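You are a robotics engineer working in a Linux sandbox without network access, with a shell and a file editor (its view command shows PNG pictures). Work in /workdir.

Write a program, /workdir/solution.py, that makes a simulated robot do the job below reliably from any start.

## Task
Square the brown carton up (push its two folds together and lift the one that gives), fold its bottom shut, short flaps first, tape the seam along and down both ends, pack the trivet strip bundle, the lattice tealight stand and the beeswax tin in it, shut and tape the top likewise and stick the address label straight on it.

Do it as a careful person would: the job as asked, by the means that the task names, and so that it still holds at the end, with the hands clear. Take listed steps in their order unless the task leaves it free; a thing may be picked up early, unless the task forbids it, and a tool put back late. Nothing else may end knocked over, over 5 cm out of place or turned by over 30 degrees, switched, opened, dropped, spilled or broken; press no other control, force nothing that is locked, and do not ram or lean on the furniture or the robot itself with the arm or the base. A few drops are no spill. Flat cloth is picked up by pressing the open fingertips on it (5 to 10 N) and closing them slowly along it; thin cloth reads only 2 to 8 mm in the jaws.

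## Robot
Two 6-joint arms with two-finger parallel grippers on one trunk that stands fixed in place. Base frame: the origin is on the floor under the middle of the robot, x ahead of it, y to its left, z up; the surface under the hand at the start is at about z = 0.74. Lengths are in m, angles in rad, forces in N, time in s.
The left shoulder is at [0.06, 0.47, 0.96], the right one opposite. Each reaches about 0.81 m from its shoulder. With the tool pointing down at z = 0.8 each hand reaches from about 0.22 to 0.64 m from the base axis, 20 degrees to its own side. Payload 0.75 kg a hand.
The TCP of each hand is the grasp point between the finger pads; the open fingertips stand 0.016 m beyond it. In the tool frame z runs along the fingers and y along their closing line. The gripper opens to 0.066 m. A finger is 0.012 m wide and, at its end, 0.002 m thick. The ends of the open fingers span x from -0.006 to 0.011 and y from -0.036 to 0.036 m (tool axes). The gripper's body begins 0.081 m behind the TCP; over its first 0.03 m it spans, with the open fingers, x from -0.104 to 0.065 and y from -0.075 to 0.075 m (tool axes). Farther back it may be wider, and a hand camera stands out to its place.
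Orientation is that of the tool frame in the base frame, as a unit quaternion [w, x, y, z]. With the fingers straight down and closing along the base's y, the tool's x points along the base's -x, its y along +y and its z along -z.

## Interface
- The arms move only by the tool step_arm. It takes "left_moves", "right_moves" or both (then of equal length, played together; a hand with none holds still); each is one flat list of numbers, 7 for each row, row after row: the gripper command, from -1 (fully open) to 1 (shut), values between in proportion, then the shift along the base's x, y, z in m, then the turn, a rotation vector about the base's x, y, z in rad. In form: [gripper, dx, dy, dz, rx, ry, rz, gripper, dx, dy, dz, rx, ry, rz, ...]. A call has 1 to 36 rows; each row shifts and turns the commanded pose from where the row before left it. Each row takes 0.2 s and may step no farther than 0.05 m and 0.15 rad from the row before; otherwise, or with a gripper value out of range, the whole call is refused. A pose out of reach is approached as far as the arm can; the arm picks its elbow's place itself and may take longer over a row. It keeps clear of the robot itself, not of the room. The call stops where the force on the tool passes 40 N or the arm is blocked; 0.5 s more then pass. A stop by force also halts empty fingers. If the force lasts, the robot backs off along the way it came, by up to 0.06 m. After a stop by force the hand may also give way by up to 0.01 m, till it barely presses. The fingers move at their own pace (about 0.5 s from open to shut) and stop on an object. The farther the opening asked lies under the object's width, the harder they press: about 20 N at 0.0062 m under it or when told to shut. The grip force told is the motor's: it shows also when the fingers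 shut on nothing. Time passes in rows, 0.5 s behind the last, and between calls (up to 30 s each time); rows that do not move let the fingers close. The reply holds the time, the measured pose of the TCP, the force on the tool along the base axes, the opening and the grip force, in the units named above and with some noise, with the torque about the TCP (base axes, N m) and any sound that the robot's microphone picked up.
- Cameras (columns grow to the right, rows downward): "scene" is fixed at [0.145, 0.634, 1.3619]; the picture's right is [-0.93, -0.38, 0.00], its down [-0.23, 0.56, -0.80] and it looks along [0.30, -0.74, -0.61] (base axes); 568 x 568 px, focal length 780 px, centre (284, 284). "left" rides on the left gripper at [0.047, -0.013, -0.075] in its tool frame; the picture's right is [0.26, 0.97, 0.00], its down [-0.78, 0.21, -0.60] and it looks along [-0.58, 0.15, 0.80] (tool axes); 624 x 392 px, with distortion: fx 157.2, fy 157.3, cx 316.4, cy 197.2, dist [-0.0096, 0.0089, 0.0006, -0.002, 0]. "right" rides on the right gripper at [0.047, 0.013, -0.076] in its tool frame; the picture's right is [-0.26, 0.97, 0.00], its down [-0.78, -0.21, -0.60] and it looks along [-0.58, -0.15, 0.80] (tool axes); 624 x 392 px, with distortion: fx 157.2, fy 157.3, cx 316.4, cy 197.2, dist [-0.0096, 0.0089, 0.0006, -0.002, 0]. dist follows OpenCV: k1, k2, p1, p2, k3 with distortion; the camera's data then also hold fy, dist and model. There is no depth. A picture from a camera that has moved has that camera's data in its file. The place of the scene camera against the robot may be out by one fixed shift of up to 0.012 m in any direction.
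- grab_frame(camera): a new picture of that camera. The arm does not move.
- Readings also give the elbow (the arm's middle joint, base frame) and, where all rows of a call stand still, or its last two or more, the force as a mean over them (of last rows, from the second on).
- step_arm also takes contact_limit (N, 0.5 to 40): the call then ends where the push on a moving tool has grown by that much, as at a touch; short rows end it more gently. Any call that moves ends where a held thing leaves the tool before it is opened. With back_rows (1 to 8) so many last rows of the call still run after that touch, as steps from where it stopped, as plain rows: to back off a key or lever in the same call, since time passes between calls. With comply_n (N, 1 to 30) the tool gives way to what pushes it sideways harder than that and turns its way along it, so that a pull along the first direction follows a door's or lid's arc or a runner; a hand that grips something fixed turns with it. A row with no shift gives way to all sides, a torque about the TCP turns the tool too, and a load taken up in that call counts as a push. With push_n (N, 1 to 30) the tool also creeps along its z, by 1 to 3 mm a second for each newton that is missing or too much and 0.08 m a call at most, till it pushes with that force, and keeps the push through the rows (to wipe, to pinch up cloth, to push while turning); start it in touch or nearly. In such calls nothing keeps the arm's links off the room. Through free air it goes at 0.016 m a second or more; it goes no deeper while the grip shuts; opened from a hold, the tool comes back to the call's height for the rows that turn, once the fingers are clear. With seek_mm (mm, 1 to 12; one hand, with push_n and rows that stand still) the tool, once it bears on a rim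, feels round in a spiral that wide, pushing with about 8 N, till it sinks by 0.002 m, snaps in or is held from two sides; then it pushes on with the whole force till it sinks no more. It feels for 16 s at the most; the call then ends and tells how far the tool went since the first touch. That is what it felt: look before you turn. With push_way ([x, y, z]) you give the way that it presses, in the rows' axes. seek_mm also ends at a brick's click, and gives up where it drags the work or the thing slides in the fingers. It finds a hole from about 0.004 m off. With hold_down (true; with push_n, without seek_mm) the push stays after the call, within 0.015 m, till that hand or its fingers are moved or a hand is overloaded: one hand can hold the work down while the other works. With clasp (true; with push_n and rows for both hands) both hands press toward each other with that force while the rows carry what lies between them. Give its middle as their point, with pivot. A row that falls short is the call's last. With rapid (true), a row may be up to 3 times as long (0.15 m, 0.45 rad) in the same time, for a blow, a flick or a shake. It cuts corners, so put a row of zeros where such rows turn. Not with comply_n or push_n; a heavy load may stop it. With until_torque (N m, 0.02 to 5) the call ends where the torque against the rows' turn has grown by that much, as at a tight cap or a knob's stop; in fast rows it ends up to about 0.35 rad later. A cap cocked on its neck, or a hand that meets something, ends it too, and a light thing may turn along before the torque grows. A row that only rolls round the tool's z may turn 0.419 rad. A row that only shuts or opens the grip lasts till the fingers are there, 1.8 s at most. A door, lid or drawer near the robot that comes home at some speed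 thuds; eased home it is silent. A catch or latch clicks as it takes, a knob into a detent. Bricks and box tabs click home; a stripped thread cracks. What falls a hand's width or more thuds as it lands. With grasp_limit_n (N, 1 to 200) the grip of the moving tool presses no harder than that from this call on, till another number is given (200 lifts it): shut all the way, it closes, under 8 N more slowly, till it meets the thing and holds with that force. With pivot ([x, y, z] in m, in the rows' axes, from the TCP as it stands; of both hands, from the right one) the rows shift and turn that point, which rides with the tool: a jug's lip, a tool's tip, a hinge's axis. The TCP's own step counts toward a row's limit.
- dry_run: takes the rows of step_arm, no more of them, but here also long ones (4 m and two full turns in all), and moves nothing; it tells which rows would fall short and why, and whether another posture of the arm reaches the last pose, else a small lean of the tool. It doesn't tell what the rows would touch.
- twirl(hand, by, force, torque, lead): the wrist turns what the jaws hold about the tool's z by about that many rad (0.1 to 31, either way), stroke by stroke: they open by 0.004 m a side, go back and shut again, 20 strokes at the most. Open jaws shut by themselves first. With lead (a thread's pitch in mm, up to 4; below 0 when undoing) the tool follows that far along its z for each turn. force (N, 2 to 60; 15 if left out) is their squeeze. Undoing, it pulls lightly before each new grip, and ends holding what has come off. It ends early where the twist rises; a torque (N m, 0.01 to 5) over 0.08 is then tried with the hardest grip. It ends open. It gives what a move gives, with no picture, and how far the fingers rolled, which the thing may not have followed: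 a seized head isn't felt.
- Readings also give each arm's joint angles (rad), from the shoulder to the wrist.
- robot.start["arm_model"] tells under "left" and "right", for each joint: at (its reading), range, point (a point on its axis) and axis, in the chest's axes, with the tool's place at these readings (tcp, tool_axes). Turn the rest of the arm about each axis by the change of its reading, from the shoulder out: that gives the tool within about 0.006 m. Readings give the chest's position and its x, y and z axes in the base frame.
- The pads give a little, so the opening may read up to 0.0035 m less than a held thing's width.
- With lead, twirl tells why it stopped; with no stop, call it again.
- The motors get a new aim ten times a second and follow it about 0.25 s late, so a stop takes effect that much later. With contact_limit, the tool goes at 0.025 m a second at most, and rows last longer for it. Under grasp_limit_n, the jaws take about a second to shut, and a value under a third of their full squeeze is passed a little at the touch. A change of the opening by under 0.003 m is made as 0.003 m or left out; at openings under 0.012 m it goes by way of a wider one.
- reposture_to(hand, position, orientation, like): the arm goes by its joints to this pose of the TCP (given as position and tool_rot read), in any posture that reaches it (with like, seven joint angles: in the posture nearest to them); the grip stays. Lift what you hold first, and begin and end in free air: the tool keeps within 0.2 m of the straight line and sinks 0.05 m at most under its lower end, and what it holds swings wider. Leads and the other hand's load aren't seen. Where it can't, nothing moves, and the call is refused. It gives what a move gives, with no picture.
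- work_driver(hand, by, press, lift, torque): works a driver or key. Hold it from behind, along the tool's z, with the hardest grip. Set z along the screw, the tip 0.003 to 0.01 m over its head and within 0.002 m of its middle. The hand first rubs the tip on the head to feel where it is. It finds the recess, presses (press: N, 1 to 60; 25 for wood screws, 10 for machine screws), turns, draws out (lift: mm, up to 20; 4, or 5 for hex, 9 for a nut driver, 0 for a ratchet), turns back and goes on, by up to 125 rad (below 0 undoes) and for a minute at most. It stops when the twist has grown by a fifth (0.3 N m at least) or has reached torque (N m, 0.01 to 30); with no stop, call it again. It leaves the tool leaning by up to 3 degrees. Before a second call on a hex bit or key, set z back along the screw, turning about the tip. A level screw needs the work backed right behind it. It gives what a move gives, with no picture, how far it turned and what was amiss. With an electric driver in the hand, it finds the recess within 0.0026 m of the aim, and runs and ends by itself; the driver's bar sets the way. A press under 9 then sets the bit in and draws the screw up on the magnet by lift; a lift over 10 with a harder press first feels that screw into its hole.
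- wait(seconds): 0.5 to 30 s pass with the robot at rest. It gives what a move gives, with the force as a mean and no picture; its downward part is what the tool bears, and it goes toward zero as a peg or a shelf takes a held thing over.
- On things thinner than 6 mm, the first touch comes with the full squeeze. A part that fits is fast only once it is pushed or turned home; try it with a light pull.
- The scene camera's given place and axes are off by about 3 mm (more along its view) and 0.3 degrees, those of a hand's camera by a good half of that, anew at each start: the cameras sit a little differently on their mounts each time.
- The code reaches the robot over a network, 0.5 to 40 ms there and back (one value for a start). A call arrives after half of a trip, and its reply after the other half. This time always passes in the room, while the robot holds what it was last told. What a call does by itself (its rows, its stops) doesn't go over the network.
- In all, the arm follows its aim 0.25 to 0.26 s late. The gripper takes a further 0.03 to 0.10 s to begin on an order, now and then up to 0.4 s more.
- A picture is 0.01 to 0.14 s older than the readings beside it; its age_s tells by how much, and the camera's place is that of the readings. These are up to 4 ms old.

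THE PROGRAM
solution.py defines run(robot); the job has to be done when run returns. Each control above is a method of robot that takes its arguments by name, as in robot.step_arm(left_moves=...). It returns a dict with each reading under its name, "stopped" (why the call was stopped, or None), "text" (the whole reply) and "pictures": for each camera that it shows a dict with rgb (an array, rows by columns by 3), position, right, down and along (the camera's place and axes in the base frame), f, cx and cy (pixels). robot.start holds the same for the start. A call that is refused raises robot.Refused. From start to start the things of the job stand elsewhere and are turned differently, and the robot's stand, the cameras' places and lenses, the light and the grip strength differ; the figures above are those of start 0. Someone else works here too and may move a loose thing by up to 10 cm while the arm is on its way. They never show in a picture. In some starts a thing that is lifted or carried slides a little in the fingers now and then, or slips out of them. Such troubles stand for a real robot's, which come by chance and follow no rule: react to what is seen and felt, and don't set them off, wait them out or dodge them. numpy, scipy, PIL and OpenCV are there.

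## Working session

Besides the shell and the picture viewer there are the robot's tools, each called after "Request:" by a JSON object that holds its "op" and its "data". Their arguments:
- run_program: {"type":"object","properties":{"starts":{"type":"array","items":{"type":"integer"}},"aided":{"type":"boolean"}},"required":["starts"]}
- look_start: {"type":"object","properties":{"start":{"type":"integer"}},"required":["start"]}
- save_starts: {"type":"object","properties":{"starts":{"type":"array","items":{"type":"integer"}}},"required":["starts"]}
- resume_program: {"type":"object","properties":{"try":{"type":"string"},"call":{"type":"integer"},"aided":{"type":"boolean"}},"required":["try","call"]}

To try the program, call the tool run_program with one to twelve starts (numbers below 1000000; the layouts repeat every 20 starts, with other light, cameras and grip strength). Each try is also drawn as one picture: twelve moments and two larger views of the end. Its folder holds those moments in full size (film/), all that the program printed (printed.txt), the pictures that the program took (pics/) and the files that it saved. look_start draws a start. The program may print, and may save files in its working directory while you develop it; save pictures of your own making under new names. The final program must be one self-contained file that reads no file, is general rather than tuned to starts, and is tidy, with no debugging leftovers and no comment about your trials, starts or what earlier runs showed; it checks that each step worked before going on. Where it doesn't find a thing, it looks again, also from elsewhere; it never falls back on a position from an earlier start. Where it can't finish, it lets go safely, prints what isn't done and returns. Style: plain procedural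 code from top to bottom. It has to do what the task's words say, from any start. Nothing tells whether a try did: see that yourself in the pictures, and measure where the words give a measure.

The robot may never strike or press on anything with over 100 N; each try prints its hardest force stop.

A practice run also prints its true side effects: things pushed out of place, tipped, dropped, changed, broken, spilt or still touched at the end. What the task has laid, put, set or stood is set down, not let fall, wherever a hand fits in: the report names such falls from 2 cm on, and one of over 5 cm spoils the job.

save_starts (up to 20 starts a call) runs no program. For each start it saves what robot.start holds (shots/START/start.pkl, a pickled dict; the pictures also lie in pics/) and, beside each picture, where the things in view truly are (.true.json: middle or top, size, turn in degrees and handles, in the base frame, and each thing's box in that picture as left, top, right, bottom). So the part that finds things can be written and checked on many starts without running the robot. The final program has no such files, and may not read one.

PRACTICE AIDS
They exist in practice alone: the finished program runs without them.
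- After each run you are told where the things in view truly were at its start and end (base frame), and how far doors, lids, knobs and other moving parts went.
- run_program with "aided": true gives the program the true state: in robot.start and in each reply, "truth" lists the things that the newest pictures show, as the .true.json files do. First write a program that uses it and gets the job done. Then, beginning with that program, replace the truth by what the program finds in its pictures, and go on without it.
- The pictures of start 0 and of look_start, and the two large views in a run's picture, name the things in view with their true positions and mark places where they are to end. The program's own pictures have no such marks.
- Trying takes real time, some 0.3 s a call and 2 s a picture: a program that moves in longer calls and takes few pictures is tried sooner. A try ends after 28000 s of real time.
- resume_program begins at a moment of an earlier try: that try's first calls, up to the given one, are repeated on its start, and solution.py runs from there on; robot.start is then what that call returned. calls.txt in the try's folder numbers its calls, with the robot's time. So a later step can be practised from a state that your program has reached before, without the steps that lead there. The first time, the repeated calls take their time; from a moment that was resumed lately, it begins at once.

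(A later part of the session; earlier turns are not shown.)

```bash
cd /workdir && cat solution.py && ls dev dev/src && wc -l dev/src/*.py
```

```text
import sys; sys.path.insert(0,'/workdir/dev')
from w import *
@guard
def run(robot):
    restore(robot,68,113)
    crease_short_flaps(); mark('short')
    turn_carton(); mark('turned')
    crease_long_flaps(); mark('long')
    turn_carton(); mark('turned')
    go({h:(None,None,OPEN) for h in HANDS}); look()
dev:
__pycache__
box.py
build
cal.py
cal2.py
cal3.py
cal4.py
cal5.py
crop.py
d1.py
dry
dry.py
fric.py
kin.py
layouts.pkl
lib0.py
lib1.py
lib2.py
lk.py
looks.py
looks2.py
maps.py
mont.py
ov.py
p
plot.py
pnp.py
pp
sol.py
src
st.py
stack.py
sv.py
top.py
truth.py
vis.py
w.py

dev/src:
a_geometry.py
b_arm.py
c_vision.py
d_find.py
e_carry.py
f_carton.py
g_flaps.py
z_run.py
   81 dev/src/a_geometry.py
  312 dev/src/b_arm.py
  357 dev/src/c_vision.py
  154 dev/src/d_find.py
  194 dev/src/e_carry.py
  199 dev/src/f_carton.py
  147 dev/src/g_flaps.py
    6 dev/src/z_run.py
 1450 total
```

```bash
cd /workdir && cat dev/src/a_geometry.py dev/src/b_arm.py
```

```text
"""Erects a carton, tapes its bottom, packs three goods, tapes its top and labels it.

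The program first calibrates both arms and all cameras on the flat carton. From then on it
fits a model of the carton to the edges in its pictures before and after every step.
Lengths are in m, forces in N, joint angles in rad and all other angles in degrees.
"""
import itertools

import cv2
import numpy as np
from scipy.ndimage import maximum_filter1d
from scipy.spatial.transform import Rotation

X, Y, Z = np.eye(3)
NIL = np.zeros(3)
TABLE = 0.74


# ---------------------------------------------------------------- geometry

def vec(*values):
    return np.array(values, float)


def unit(v):
    return v / np.linalg.norm(v)


def level(v):
    return v * vec(1, 1, 0)


def cos(angle):
    return np.cos(np.radians(angle))


def sin(angle):
    return np.sin(np.radians(angle))


def wrap(angle, period=360):
    return (angle + period / 2) % period - period / 2


def heading(v):
    return np.degrees(np.arctan2(v[1], v[0]))


def compass(angle):
    return vec(cos(angle), sin(angle), 0)


def rotation(vector):
    return cv2.Rodrigues(np.asarray(vector, float))[0]


def about(axis, angle):
    return rotation(np.radians(angle) * axis)


def turn_between(a, b):
    """The rotation vector, in rad, that takes the axes a to the axes b."""
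    return Rotation.from_matrix(b @ a.T).as_rotvec()


def frame(z, x):
    """Axes with the given z whose x lies as near to the given x as it can."""
    z = unit(z)
    y = unit(np.cross(z, x))
    return np.column_stack([np.cross(y, z), y, z])


def blend(a, b, t):
    """The pose that lies the share t of the way from pose a to pose b."""
    return a[0] + t * (b[0] - a[0]), rotation(t * turn_between(a[1], b[1])) @ a[1]


def shares(n):
    return np.linspace(0, 1, max(int(np.ceil(n)), 1) + 1)[1:]


# ---------------------------------------------------------------- arm model

HANDS = ("left", "right")
SIDE = {"left": 1, "right": -1}
SHOULDER = {"left": vec(0.06, 0.47, 0.96), "right": vec(0.06, -0.47, 0.96)}
JOINT_SIGN = {"left": vec(-1, 1, 1, -1, 1, -1), "right": vec(1, 1, 1, 1, 1, 1)}
LINKS = ((Z, NIL), (Y, vec(0.0595, 0, 0.3)), (Y, 0.2 * Z), (Z, 0.1 * Z), (Y, 0.1 * Z), (Z, 0.1 * Z))
LOWEST = vec(-3.0, -1.78, 0.07, -2.98, -1.78, -2.95)
HIGHEST = vec(3.0, 1.19, 3.07, 2.98, 2.15, 2.95)
STIFFNESS = vec(80, 160, 160, 50, 80, 20)
FRICTION = vec(0.006, 0.0095, 0.008, 0.004, 0.003, 0.005)
SAG = vec(0, -0.016, -0.008, 0, 0, 0)
HOME = {"left": vec(-0.7, -0.1, 1.75), "right": vec(-0.1, -0.2, 1.85)}
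OPEN = 0.066
TIP = 0.016


def chain(hand, q):
    """The tool's pose at the joint angles q, and a point and the axis of each joint."""
    p, R = SHOULDER[hand], np.eye(3)
    points, axes = [], []
    for angle, (axis, link) in zip(q, LINKS):
        points.append(p)
        axes.append(R @ axis)
        R = R @ rotation(angle * axis)
        p = p + R @ link
    return p, R, np.array(points), np.array(axes)


def forward(hand, q):
    return chain(hand, q)[:2]


def jacobian(hand, q):
    p, _, points, axes = chain(hand, q)
    return np.cross(axes, p - points).T


def postures(hand, p, R):
    """The joint angles that reach a pose, one set for each way of bending the wrist."""
    wrist = p - 0.2 * R[:, 2] - SHOULDER[hand]
    upper, offset = np.hypot(0.0595, 0.3), np.arctan2(0.0595, 0.3)
    bend = (wrist @ wrist - upper ** 2 - 0.09) / (0.6 * upper)
    if abs(bend) > 0.95:
        return []
    bend = np.arccos(bend)
    q1 = np.arctan2(wrist[1], wrist[0])
    q2 = np.arccos(unit(wrist)[2]) - np.arctan2(0.3 * np.sin(bend), upper + 0.3 * np.cos(bend))
    M = (rotation(q1 * Z) @ rotation((q2 + bend) * Y)).T @ R
    return [vec(q1, q2 - offset, bend + offset, np.arctan2(s * M[1, 2], s * M[0, 2]),
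                s * np.arccos(np.clip(M[2, 2], -1, 1)), np.arctan2(s * M[2, 1], -s * M[2, 0]))
            for s in (1, -1)]


def inverse(hand, p, R, near):
    """The joint angles for a pose that carry on from the posture near, or None."""
    found = [q for q in postures(hand, p, R) if q[4] * near[4] >= 0]
    return near + wrap(found[0] - near, 2 * np.pi) if found else None


def leeway(hand, poses, q):
    """How far the joints stay from their limits along the poses, from the posture q on."""
    least = np.inf
    for p, R, *_ in poses:
        q = inverse(hand, p, R, q)
        if q is None:
            return -np.inf
        least = min(least, *(q - LOWEST), *(HIGHEST - q), abs(q[4]) - 0.1)
    return least


def best_posture(hand, poses):
    """The posture at the first pose that serves best for all of them, with its merit."""
    rated = [(min(leeway(hand, poses, q), 0.3) + 0.02 * np.sign(q[4]), q)
             for q in postures(hand, *poses[0][:2])]
    return max(rated, key=lambda r: r[0], default=(-np.inf, None))


def tip_at(point, R):
    """The pose that puts the ends of the fingers at a point."""
    return point - TIP * R[:, 2], R


def touching(point, inward, side, lean):
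    """The pose that sets the open fingertips on a face, with the camera toward one side.

    A positive lean takes the wrist toward that side too.
    """
    R = frame(cos(lean) * inward - sin(lean) * side, side)
    return point - R @ vec(np.clip(0.0025 + 0.001 * lean, -0.006, 0.011), 0, TIP), R


# ---------------------------------------------------------------- moving
# An aim is (position, axes, opening, push); what is left out or None stays as it is, except
# that the push goes back to zero. Aims are true poses: the joints' zero errors, sag and
# friction are made up for, and a push is made by commanding the soft joints past the aim.

LINK = {}
ARM = {}


def call(name, **arguments):
    reply = getattr(LINK["robot"], name)(**arguments)
    if "left_position" in reply:
        LINK["reading"] = reply
    return reply


def read_pose(hand):
    w, x, y, z = LINK["reading"][hand + "_tool_rot"]
    return vec(*LINK["reading"][hand + "_position"]), Rotation.from_quat([x, y, z, w]).as_matrix()


def read_joints(hand):
    q = np.delete(LINK["reading"][hand + "_joint angles"], 2) * JOINT_SIGN[hand]
    J = jacobian(hand, q)
    error = read_pose(hand)[0] - forward(hand, q)[0]
    return q + J.T @ np.linalg.solve(J @ J.T + 1e-3 * np.eye(3), error)


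def joints(hand):
    return read_joints(hand) + BELIEF["x"][ZERO[hand]]


def pose(hand):
    return forward(hand, joints(hand))


def fingertips(hand):
    p, R = pose(hand)
    return p + TIP * R[:, 2]


def opening(hand):
    return LINK["reading"][hand + "_finger_gap"]


def adopt(hand):
    """Takes the place where the hand has come to rest as its aim."""
    p, R = pose(hand)
    ARM[hand].update(p=p, R=R, q=joints(hand), push=NIL, way=np.zeros(6), sent=read_pose(hand))


def send(commands, **options):
    """Plays lists of commanded (position, axes, opening), cut into rows that are allowed."""
    rows = {hand: [] for hand in commands}
    for step in zip(*commands.values()):
        ends = [(ARM[hand]["sent"], end) for hand, end in zip(commands, step)]
        count = max(max(np.linalg.norm(b[0] - a[0]) / 0.049,
                        np.linalg.norm(turn_between(a[1], b[1])) / 0.148) for a, b in ends)
        count = len(shares(count))
        for hand, (a, b) in zip(commands, ends):
            row = [1 - 2 * b[2] / OPEN, *(b[0] - a[0]) / count, *turn_between(a[1], b[1]) / count]
            rows[hand] += [row] * count
            ARM[hand]["sent"] = b[:2]
    for first in range(0, len(rows[hand]), 36):
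        moves = {h + "_moves": np.ravel(r[first:first + 36]).tolist() for h, r in rows.items()}
        reply = call("step_arm", **moves, **options)
        if reply["stopped"] or "out of reach" in reply["text"] or "would meet" in reply["text"]:
            for hand in commands:
                adopt(hand)
            raise RuntimeError(f"a move was cut short ({reply['stopped'] or 'no room'})")
    return reply


def command(hand):
    """The pose to command so that the hand truly gets to its aim and pushes as wanted."""
    arm = ARM[hand]
    q = arm["q"] - BELIEF["x"][ZERO[hand]] + arm["bias"] + FRICTION * arm["way"]
    return *forward(hand, q + jacobian(hand, arm["q"]).T @ arm["push"] / STIFFNESS), arm["gap"]


def follow(paths, free=True, **options):
    """Plays lists of (joint angles, opening, push). In free air the arms' sag is learnt."""
    count = max(map(len, paths.values()))
    before = {hand: joints(hand) for hand in paths}
    commands = {hand: [] for hand in paths}
    for hand, path in paths.items():
        arm = ARM[hand]
        for q, gap, push in path + path[-1:] * (count - len(path)):
            arm.update(way=np.clip(arm["way"] + (q - arm["q"]) / 0.002, -1, 1), q=q, gap=gap, push=push)
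            commands[hand].append(command(hand))
        arm["p"], arm["R"] = forward(hand, q)
    reply = send(commands, **options)
    for hand in paths:
        arm, q = ARM[hand], joints(hand)
        if free and not arm["push"].any():
            moved = np.abs(q - before[hand]) > 0.004
            arm["bias"] = arm["bias"] + 0.5 * np.clip(arm["q"] - q, -0.02, 0.02) * moved
    return reply


def complete(hand, aim):
    arm = ARM[hand]
    given = itertools.zip_longest(aim, (arm["p"], arm["R"], arm["gap"], NIL))
    return tuple(usual if value is None else value for value, usual in given)


def play(paths, **options):
    """Moves the hands through lists of aims, one row for each."""
    steps = {hand: [] for hand in paths}
    for hand, aims in paths.items():
        q = ARM[hand]["q"]
        for p, R, gap, push in (complete(hand, aim) for aim in aims):
            q = inverse(hand, p, R, q)
            if q is None or (q < LOWEST - 0.03).any() or (q > HIGHEST + 0.03).any():
                raise RuntimeError(f"the {hand} hand cannot reach {p.round(2)}")
            steps[hand].append((q, gap, push))
    return follow(steps, **options)


def go(aims, step=0.03, still=0, **options):
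    """Moves the hands in straight lines, by at most step a row, then rests for some rows."""
    ends = {hand: (complete(hand, (None, None, None, ARM[hand]["push"])), complete(hand, aim))
            for hand, aim in aims.items()}
    count = max(max(np.linalg.norm(b[0] - a[0]) / step, np.linalg.norm(b[3] - a[3]) / 5,
                    np.linalg.norm(turn_between(a[1], b[1])) / 0.12) for a, b in ends.values())
    times = [*shares(count)] + [1] * still
    return play({hand: [(*blend(a, b, t), b[2], a[3] + t * (b[3] - a[3])) for t in times]
                 for hand, (a, b) in ends.items()}, **options)


def shift(offsets, **options):
    return go({hand: (ARM[hand]["p"] + offset,) for hand, offset in offsets.items()}, **options)


def settle(*hands, within=0.001, weights=1):
    """Takes out what is left of the hands' errors in free air."""
    for _ in range(3):
        commands = {}
        for hand in hands:
            arm = ARM[hand]
            error = (arm["p"] - pose(hand)[0]) * weights
            if np.abs(error).max() > within:
                J = jacobian(hand, arm["q"])[:, :3]
                change = np.r_[J.T @ np.linalg.solve(J @ J.T + 1e-3 * np.eye(3), error), NIL]
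                change *= np.abs(change) > 0.001
                way = np.where(change, np.sign(change), arm["way"])
                arm.update(bias=arm["bias"] + change - 0.15 * FRICTION * (way - arm["way"]), way=way)
                commands[hand] = [command(hand)]
        if not commands:
            return
        send(commands)


def spring(hand):
    """The stiffness of the hand at its aim, in N/m."""
    J = jacobian(hand, ARM[hand]["q"])
    return np.linalg.inv(J / STIFFNESS @ J.T)


def track(aims, limit, **options):
    """Goes on against a load, pushing as hard as the last step showed to be needed."""
    pushing = {}
    for hand, aim in aims.items():
        push = ARM[hand]["push"] + 0.8 * spring(hand) @ (ARM[hand]["p"] - pose(hand)[0])
        pushing[hand] = (*complete(hand, aim)[:3], push * limit / max(np.linalg.norm(push), limit))
    return go(pushing, free=False, **options)


def reposture(hand, q):
    """Sends a hand in free air to a posture close by, which also renews its commanded pose."""
    arm = ARM[hand]
    arm.update(q=q, push=NIL, way=np.zeros(6))
    arm["p"], arm["R"] = forward(hand, q)
    arm["sent"] = p, R = command(hand)[:2]
    call("reposture_to", hand=hand, position=p.tolist(),
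         orientation=np.roll(Rotation.from_matrix(R).as_quat(), 1).tolist(),
         like=np.insert(q * JOINT_SIGN[hand], 2, 0).tolist())


def swing(goals, gaps=None, pace=0.14):
    """Moves the arms by their joints through lists of postures."""
    paths = {}
    for hand, stops in goals.items():
        gap = (gaps or {}).get(hand, ARM[hand]["gap"])
        paths[hand] = [(a + t * (b - a), gap, NIL) for a, b in zip([ARM[hand]["q"]] + stops, stops)
                       for t in shares(np.abs((b - a) * vec(1.5, 1.5, 1.5, 1, 1, 1)).max() / pace)]
    follow(paths)


def at_home(hand, q):
    return np.r_[HOME[hand], q[3:]]


def travel(goals, gaps=None, pace=0.14):
    """Takes the arms to new postures by way of their high places, where the wrists turn."""
    stops = {hand: [at_home(hand, ARM[hand]["q"])] for hand in goals}
    for hand, q in goals.items():
        if q[4] * ARM[hand]["q"][4] < 0:
            straight = at_home(hand, (q + ARM[hand]["q"]) / 2)
            straight[4] = -0.2 * np.sign(q[4])
            swing({hand: stops[hand] + [straight]}, pace=pace)
            reposture(hand, straight * vec(1, 1, 1, 1, -1, 1))
            stops[hand] = []
    swing({hand: stops[hand] + [at_home(hand, q), q] for hand, q in goals.items()}, gaps, pace)


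def reach(plans, **options):
    """Travels to the first aim of each hand's plan, in a posture that suits the whole plan."""
    goals = {}
    for hand, aims in plans.items():
        merit, goals[hand] = best_posture(hand, aims)
        if merit < -0.05:
            raise RuntimeError(f"the {hand} hand cannot work at {aims[0][0].round(2)}")
    travel(goals, {hand: complete(hand, aims[0])[2] for hand, aims in plans.items()}, **options)


def go_home(*hands):
    swing({hand: [at_home(hand, ARM[hand]["q"])] for hand in hands})
```

```bash
cd /workdir && cat dev/src/g_flaps.py dev/src/f_carton.py dev/src/z_run.py
```

```text
# ---------------------------------------------------------------- folding the flaps

def hinge(flap):
    """The middle of a flap's hinge and the way out of its wall."""
    p, R, corner, _ = carton()
    middles, axes, _ = carton_boxes(p, R, corner, np.zeros(8))
    return middles[flap + 4] - FLAP / 2 * axes[flap + 4][:, 1], unit(level(axes[flap + 4][:, 2]))


def upper_flap(way):
    """The number of the flap that stands on the wall which faces that way."""
    return max(upper_flaps(), key=lambda flap: hinge(flap)[1] @ way)


def short_flaps():
    return {hand: upper_flap(SIDE[hand] * Y) for hand in HANDS}


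def long_flaps():
    return {hand: upper_flap(-SIDE[hand] * X) for hand in HANDS}


def on_flap(flap, angle, radius):
    """A point in a flap that is bent by an angle, and the way out of its outer face."""
    middle, out = hinge(flap)
    return middle + radius * (cos(angle) * Z - sin(angle) * out), cos(angle) * out + sin(angle) * Z


def approach(plan, back=0.08, **doubts):
    """Brings the open hands behind the first poses of their plans, and looks at the carton."""
    plans = {}
    for hand in HANDS:
        aims = plan(hand)
        p, R = aims[0][:2]
        far = next((far for far in np.arange(back, 0, -0.01) if postures(hand, p - (far + 0.01) * R[:, 2], R)), 0)
        plans[hand] = [(p - far * R[:, 2], R, OPEN), *aims]
    reach(plans)
    look(**doubts)


def both(aim, *arguments, **named):
    return {hand: aim(hand, *arguments, **named) for hand in HANDS}


def start_short_flaps():
    """Bends the short flaps with the near corners held between the fingers, so the tube stays square."""
    def aim(hand, angle, back=0.0):
        R = carton()[1]
        out, across = outward(R, hand), away(R)
        ahead = sin(35) * across - cos(35) * out
        corner = hinge(long_flaps()["left"])[0] + END * out + 0.002 * across - CARD * Z
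        point = corner + 0.05 * (cos(angle) * Z - sin(angle) * out) + 0.016 * (cos(35) * across - sin(35) * out)
        return *touching(point - back * ahead, ahead, -Z, -60), 0.032

    approach(lambda hand: [aim(hand, 0, 0.03), aim(hand, 90)], slide=0.002, yaw=0.5, corner=0.5)
    go(both(aim, 0, 0.025))
    settle(*HANDS, within=0.002)
    angles = [*range(0, 91, 6), *range(80, 19, -10)]
    play({hand: [aim(hand, 0, back) for back in (0.016, 0.008)] + [aim(hand, a) for a in angles] for hand in HANDS},
         free=False)
    go(both(aim, 15, 0.04), step=0.01)
    expect(flaps=dict.fromkeys(short_flaps().values(), 43))
    doubt(0.006, 2, 3, dict.fromkeys(short_flaps().values(), 5))


def crease_short_flaps():
    """Presses the short flaps far into the carton and holds them there, so that they stay down."""
    def aim(hand, angle, up=0.003, force=0.0):
        flap = short_flaps()[hand]
        point, normal = on_flap(flap, angle, 0.042)
        side = SIDE[hand] * away(carton()[1])
        R = frame(-Z - np.interp(angle, (60, 130), (0.7, 0.3)) * hinge(flap)[1], side)
        return *tip_at(point - 0.012 * side + up * Z, R), 0, -force * normal

    approach(lambda hand: [aim(hand, 0, 0.04), aim(hand, 90), aim(hand, 140)], 0.03, slide=0.001)
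    first = min(carton()[3][flap] for flap in short_flaps().values()) - 20
    go(both(aim, first, 0.04))
    go(both(aim, first))
    settle(*HANDS, within=0.002)
    play({hand: [aim(hand, a, force=np.interp(a, (first + 15, 100), (0, 5))) for a in np.linspace(first, 138, 16)]
          for hand in HANDS}, free=False)
    print('   short',[(ARM[h]['push'].round(1),((pose(h)[0]-ARM[h]['p'])*1000).round(0)) for h in HANDS])
    go(both(aim, 138, -0.001, 7))
    print('   short',[(ARM[h]['push'].round(1),((pose(h)[0]-ARM[h]['p'])*1000).round(0)) for h in HANDS])
    call("wait", seconds=30)
    play({hand: [aim(hand, a, 0.006, (a - 80) / 18) for a in (125, 110, 95, 80)] + [aim(hand, 40, 0.06)]
          for hand in HANDS}, free=False)
    expect(flaps=dict.fromkeys(short_flaps().values(), 82))
    doubt(0.004, 1.5, 2, dict.fromkeys(short_flaps().values(), 4))


def turn_carton():
    """Turns the standing carton a quarter clockwise, by a fingertip on each of two opposite walls."""
    def aim(hand, t, back=0.0, up=0.0):
        p, R, _, _ = carton()
        half, aside = (FLANK, 0.07) if abs(R[1, 0]) > 0.7 else (END, 0.045)
        facing = 90 * SIDE[hand] + (1 - t) * wrap(heading(hinge(upper_flap(-X))[1]) - 90)
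        point = p + t * level(SITE["spot"] - p) + (half + 0.004 + back) * compass(facing) + aside * compass(facing - 90)
        tool = frame(-cos(35) * Z - sin(35) * compass(facing - 30 + 45 * t), -SIDE[hand] * Z)
        return *tip_at(point + (0.034 + up) * Z, tool), 0

    approach(lambda hand: [aim(hand, 0, 0.02, 0.03)] + [aim(hand, t) for t in np.linspace(0, 1, 8)], slide=0.001)
    go(both(aim, 0, 0.018))
    settle(*HANDS, within=0.002)
    play({hand: [aim(hand, 0, 0.009)] + [aim(hand, t) for t in np.linspace(0, 1, 24)] + [aim(hand, 1, 0.012)]
          for hand in HANDS}, free=False)
    go(both(aim, 1, 0.045, 0.06))
    p, R, _, _ = carton()
    expect(SITE["spot"] + p[2] * Z, about(Z, wrap(90 - heading(hinge(upper_flap(-X))[1]))) @ R)
    doubt(0.008, 4, 1)


def crease_long_flaps():
    """Pushes the long flaps, which now face the arms, past the short ones and presses them flat."""
    def aim(hand, angle, back=0.0, up=0.0, force=0.0):
        flap = upper_flap(SIDE[hand] * Y)
        point, normal = on_flap(flap, angle, np.interp(angle, (0, 45, 70), (0.045, 0.052, 0.044)))
        R = frame(-Z - hinge(flap)[1], Z)
        return point + (0.002 + back) * normal + up * Z - R @ vec(0.004, 0, TIP), R, OPEN, -force * normal

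    def bent():
        flap = upper_flap(Y)
        height = np.mean([fingertips(hand)[2] for hand in HANDS]) - hinge(flap)[0][2]
        apart = (fingertips("left") - fingertips("right")) @ hinge(flap)[1]
        return np.degrees(np.arctan2(FLANK + 0.003 - apart / 2, height))

    approach(lambda hand: [aim(hand, 0, 0.025), aim(hand, 96)], slide=0.001)
    first = min(carton()[3][upper_flaps()[:2]])
    go(both(aim, first, 0.018))
    settle(*HANDS, within=0.002)
    for angle in np.linspace(first, 45, 9):
        go(both(aim, angle, force=np.interp(angle, (first, first + 15), (0, 5))), step=0.005, free=False)
        print('   long',round(angle),round(bent()),[((pose(h)[0]-ARM[h]['p'])*1000).round(0) for h in HANDS])
    for force in range(7, 20, 2):
        if bent() > 35:
            break
        go(both(aim, 45, force=force), still=2)
        print('   force',force,round(bent()),[((pose(h)[0]-ARM[h]['p'])*1000).round(0) for h in HANDS])
    for angle in (55,70,85,96):
        go(both(aim, angle, force=5), step=0.01)
        print('   long',angle,round(bent()),[((pose(h)[0]-ARM[h]['p'])*1000).round(0) for h in HANDS])
    call("wait", seconds=20)
    play({hand: [aim(hand, a, up=0.008) for a in (85, 70, 55, 40)] + [aim(hand, 30, 0.02, 0.04)] for hand in HANDS}, free=False)
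    expect(flaps=dict(zip(upper_flaps(), (52, 52, 86, 86))))
    doubt(0.008, 3, 2, dict.fromkeys(upper_flaps(), 4))


# ---------------------------------------------------------------- erecting the carton

SITE = {}
ON_FLAPS = TABLE + HINGE[0] + FLAP
ON_BOTTOM = TABLE + LID
CLASP_GAP, CLASP_SHIFT = 0.032, 0.048


def outward(R, hand):
    """The direction out of that end of the carton which is nearer to a hand."""
    return R[:, 0] * np.sign(R[1, 0]) * SIDE[hand]


def fold_tool(R, hand):
    return frame(-cos(38) * Z - sin(38) * outward(R, hand), -X)


def clasp_aim(hand, p, R, grip, back=0.0, force=0.0):
    """Open fingertips on an end wall. The grip is (place, camera's side, lean) in the carton's axes."""
    out = outward(R, hand)
    point = p + R @ grip[0] + (END + back) * out
    return *touching(point, -out, R @ grip[1], grip[2]), CLASP_GAP, -force * out


def away(R):
    """The level direction across the carton, away from the robot."""
    return unit(np.cross(outward(R, "left"), Z))


def roll_path(p, R, rising, end, offset, camera, lean=0):
    """The carton's poses, each with its grip, as it is lifted, rolled a quarter and set down."""
    turn = wrap(90 - heading(R[:, 0]), 180)
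    path = [(p, R, (offset @ R, camera @ R, 0))]
    for t in np.linspace(0, 1, 16):
        axes = about(Z, t * turn) @ about(np.cross(rising, Z), 90 * t) @ R
        path.append((level(p + t * (end - p)) + 0.9 * Z, axes, (offset @ R, camera @ R, t * lean)))
    return path + [(end, *path[-1][1:])]


def onto_flaps(p, R, corner, spot):
    middle = level(p + CLASP_SHIFT / np.tan(np.radians(corner)) * R[:, 0]) + (TABLE + FLANK) * Z
    return roll_path(middle, R, -R[:, 2], spot + ON_FLAPS * Z, CLASP_SHIFT * Z, R[:, 2])


def onto_side(p, R, _, spot):
    return roll_path(p, R, away(R), spot + (TABLE + FLANK) * Z, CLASP_SHIFT * away(R), -Z)


def onto_bottom(p, R, _, spot):
    return roll_path(p, R, R[:, 2], spot + ON_BOTTOM * Z, CLASP_SHIFT * Z + 0.033 * R[:, 2], -R[:, 2], -12)


def plan_site():
    """Chooses where to open and to work the carton; gives the boxes that must then be free."""
    p, R, _, _ = carton()
    fixed = obstacles("carton", *GOODS)
    goods = [outline(body(name, *THING[name])) for name in GOODS]

    def clasps(*steps):
        return [(hand, *clasp_aim(hand, *step, back)[:2])
                for step in steps for hand in HANDS for back in (0, 0.02)]

    def opening_needs(place, turn):
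        axes = lying(90 * np.sign(R[1, 0]) + turn)
        poses = clasps(onto_flaps(place - WIDTH / 2 * axes[:, 0], axes, 90, place)[0])
        poses += [(hand, *tip_at(place + TABLE * Z + far * outward(axes, hand), fold_tool(axes, hand)))
                  for hand in HANDS for far in (0.175, 0.195)]
        bent = place - 0.12 * axes[:, 0] + (TABLE + 0.053) * Z
        slid = [blend((p, R), (place + p[2] * Z, axes), t) for t in (0.25, 0.5, 0.75, 1)]
        return poses, [*zip(*carton_boxes(bent, axes, 135, np.zeros(8)))] + [
            (*step, vec(LENGTH + WIDTH, 0.01, 2 * (HINGE[0] + FLAP)) / 2) for step in slid]

    def working_needs(place, _):
        first = onto_side(place + ON_FLAPS * Z, frame(-Z, Y), 90, place)
        second = onto_bottom(*first[-1][:2], 90, place)
        sizes = [(yaw, vec(2 * END + 0.02, 2 * FLANK + 0.01, 0.1)) for yaw in range(0, 180, 20)]
        sizes.append((90, vec(2 * END + 0.01, 2 * (HINGE[0] + FLAP) + 0.01, 0.1)))
        return clasps(first[0], first[-1], second[0], second[-1]), [
            box for yaw, size in sizes for box in moved([block(NIL, size)], place + TABLE * Z, about(Z, yaw))]

    def best(needs, usual, shifts, turns):
        rated = []
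        for x, y, turn in itertools.product((0.32, 0.31), usual + shifts, turns):
            poses, boxes = needs(vec(x, y, 0), turn)
            room = min(hand_room(*aim, fixed) if postures(hand, *aim) else -1 for hand, *aim in poses)
            boxes += [box for _, *aim in poses for box in moved(hand_boxes(CLASP_GAP), *aim)]
            in_the_way = sum(clearance(points, as_boxes(boxes)) < 0.005 for points in goods)
            cost = (400 * max(0.006 - room, 0) + 0.8 * in_the_way
                    + 12 * abs(y - usual) + 30 * (0.32 - x) + 0.05 * abs(turn))
            rated.append((cost, (vec(x, y, 0), turn), boxes))
        return min(rated, key=lambda r: r[0])[1:]

    (SITE["spot"], _), working = best(working_needs, -0.17, np.arange(-0.02, 0.07, 0.01), [0])
    SITE["flat"], unfolding = best(opening_needs, -0.21, np.arange(-0.04, 0.17, 0.02), (0, -8, -16))
    return as_boxes(working + unfolding)


def drag():
    """Slides the flat carton under the open fingertips to where it is to be opened."""
    goal, slant = SITE["flat"]
    for attempt in range(5):
        p, R, _, _ = carton()
        turn = wrap(90 + slant - heading(R[:, 0]), 180)
        if np.abs(level(p) - goal).max() < 0.008 and abs(turn) < 3:
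            return
        spot = np.clip(0.3 - p[0], 0, 0.04) * away(R) + 0.01 * R[:, 0]
        path = [touching(level(p + t * (goal - p)) + about(Z, t * turn) @ spot + (TABLE + 0.012) * Z,
                         -Z, -about(Z, t * turn) @ away(R), 0) for t in np.linspace(0, 1, 15)]
        if attempt == 0:
            reach({"right": [(path[0][0] + 0.15 * Z, path[0][1], OPEN)] + path})
            look("right", slide=0.003)
            if np.linalg.norm(carton()[0] - p) > 0.01:
                continue
        go({"right": (path[0][0] + 0.015 * Z, path[0][1])})
        go({"right": (*path[0], None, -9 * Z)}, step=0.006, free=False)
        play({"right": [(*aim, None, -9 * Z) for aim in path]}, free=False)
        went = level(pose("right")[0] - path[-1][0])
        go({"right": (ARM["right"]["p"] + 0.01 * Z,)}, step=0.006, free=False)
        shift({"right": 0.15 * Z})
        expect(goal + went + p[2] * Z, about(Z, turn) @ R)
        look("right", slide=0.012, yaw=5)
    raise RuntimeError("the flat carton would not slide into place")


def open_folds(height):
    """Pushes the two folds together, lifts the one that gives and bends it well past square."""
    p, R, _, _ = carton()
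    u = unit(level(R[:, 0]))
    anchor, lifter = HANDS if u[1] < 0 else HANDS[::-1]
    tools = {hand: fold_tool(R, hand) for hand in HANDS}

    def beside(back, z):
        return {hand: (*tip_at(level(carton()[0]) + (0.175 + back) * outward(carton()[1], hand) + z * Z, tools[hand]), 0)
                for hand in HANDS}

    reach({hand: [(*beside(0.04, TABLE + 0.13)[hand][:2], OPEN), beside(0, TABLE)[hand]] for hand in HANDS})
    look(slide=0.002, yaw=0.5)
    go(beside(0.018, TABLE + 0.012))
    go(beside(0.015, TABLE - 0.008), step=0.005, free=False)
    touch = {hand: fingertips(hand)[2] for hand in HANDS}
    ends = {anchor: beside(0.004, touch[anchor] + 0.001)[anchor][0], lifter: beside(0.004, touch[lifter] + height)[lifter][0]}
    go({hand: (ends[hand] + 0.011 * outward(R, hand) + 0.001 * Z,) for hand in HANDS})
    go({hand: (ends[hand],) for hand in HANDS}, step=0.005)
    settle(*HANDS, within=0.0007, weights=vec(0.3, 0.3, 1))
    ends = {anchor: ends[anchor] + 0.003 * u - 0.001 * Z, lifter: ends[lifter] - 0.005 * u}
    for force, lift in ((2, 0), (10, 0), (14, 0.012)):
        go({anchor: (ends[anchor], None, None, force * u), lifter: (ends[lifter] + lift * Z, None, None, -force * u)},
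           step=0.004, still=2 * (lift > 0))
        print('   fold',force,[(h,((fingertips(h)[2]-touch[h])*1000).round(1),((pose(h)[0]-ARM[h]['p'])@u*1000).round(1)) for h in HANDS])
    base, start = pose(anchor)[0], pose(lifter)[0]

    def arc(angle):
        return start + WIDTH * ((cos(angle) - cos(7)) * u + (sin(angle) - sin(7)) * Z)

    for angle, force in ((12, 10), (20, 7), (35, 5), (50, 4), (65, 3), (80, 3)):
        push = force * unit(arc(angle) - base)
        go({anchor: (base, None, None, push - 4 * Z), lifter: (arc(angle), None, None, -push)}, step=0.008)
        print('   arc',angle,[(h,((pose(h)[0]-ARM[h]['p'])*1000).round(0)) for h in HANDS])
    go({lifter: (arc(88), None, None, -u - 3 * Z)}, step=0.008)
    go({anchor: (base - 0.03 * u + 0.03 * Z,)})
    go({anchor: (base - 0.12 * u + 0.2 * Z, None, OPEN)})
    play({lifter: [(arc(angle), None, None, -u - 3 * Z) for angle in np.arange(90, 136, 3)]})
    call("wait", seconds=3)
    play({lifter: [(arc(angle) + 0.015 * Z,) for angle in np.arange(130, 74, -5)]}, free=False)
    go({lifter: (ARM[lifter]["p"] + 0.06 * u + 0.08 * Z, None, OPEN)}, step=0.02)
    expect(level(p) - WIDTH / 2 * (1 - cos(83)) * u + (TABLE + CARD + WIDTH / 2 * sin(83)) * Z, corner=83)
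    look(slide=0.01, yaw=3, corner=5, rise=0.001, flaps=dict.fromkeys(range(8), 1))


def roll_over(plan):
    """Clasps the carton by its ends and takes it along the path that a plan gives."""
    def aims(step, back=0.0, force=0.0, up=0.0):
        return {hand: clasp_aim(hand, step[0] + up * Z, *step[1:], back + felt[hand], force) for hand in HANDS}

    felt = dict.fromkeys(HANDS, 0)
    path = plan(*carton()[:3], SITE["spot"])
    reach({hand: [(*aims(path[0], 0.07, up=0.1)[hand][:2], OPEN)] + [aims(step)[hand] for step in path] for hand in HANDS})
    go({hand: (*aim[:2], OPEN) for hand, aim in aims(path[0], 0.06, up=0.05).items()})
    look(slide=0.002, yaw=0.5, corner=0.5)
    path = plan(*carton()[:3], SITE["spot"])
    go(aims(path[0], 0.025, up=0.03))
    go(aims(path[0], 0.02))
    settle(*HANDS, within=0.002)
    go(aims(path[0], -0.008), step=0.006, free=False)
    felt = {hand: (pose(hand)[0] - ARM[hand]["p"]) @ outward(path[0][1], hand) - 0.008 for hand in HANDS}
    print('   felt',felt)
    go(aims(path[0], force=7))
    go(aims(path[1], force=7), step=0.015)
    play({hand: [aims(step, force=7)[hand] for step in path[2:-1]] for hand in HANDS})
    print('   held',[(h,((pose(h)[0]-ARM[h]['p'])*1000).round(0)) for h in HANDS])
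    go(aims(path[-1], force=7, up=0.015), step=0.015)
    go(aims(path[-1], force=7, up=-0.003), step=0.005)
    go(aims(path[-1], 0.02), step=0.01, free=False)
    go(aims(path[-1], 0.025, up=0.03))
    go({hand: (*aim[:2], OPEN) for hand, aim in aims(path[-1], 0.08, up=0.1).items()})
    expect(*path[-1][:2])
    look(slide=0.008, yaw=3, corner=4, rise=0.001, flaps=dict.fromkeys(range(8), 1.5))


def begin(robot):
    LINK.update(robot=robot, reading=robot.start)
    BELIEF.update(x=np.zeros(45), P=np.zeros((45, 45)), axes=np.eye(3))
    for hand in HANDS:
        ARM[hand] = {"gap": OPEN, "bias": SAG}
        adopt(hand)
```

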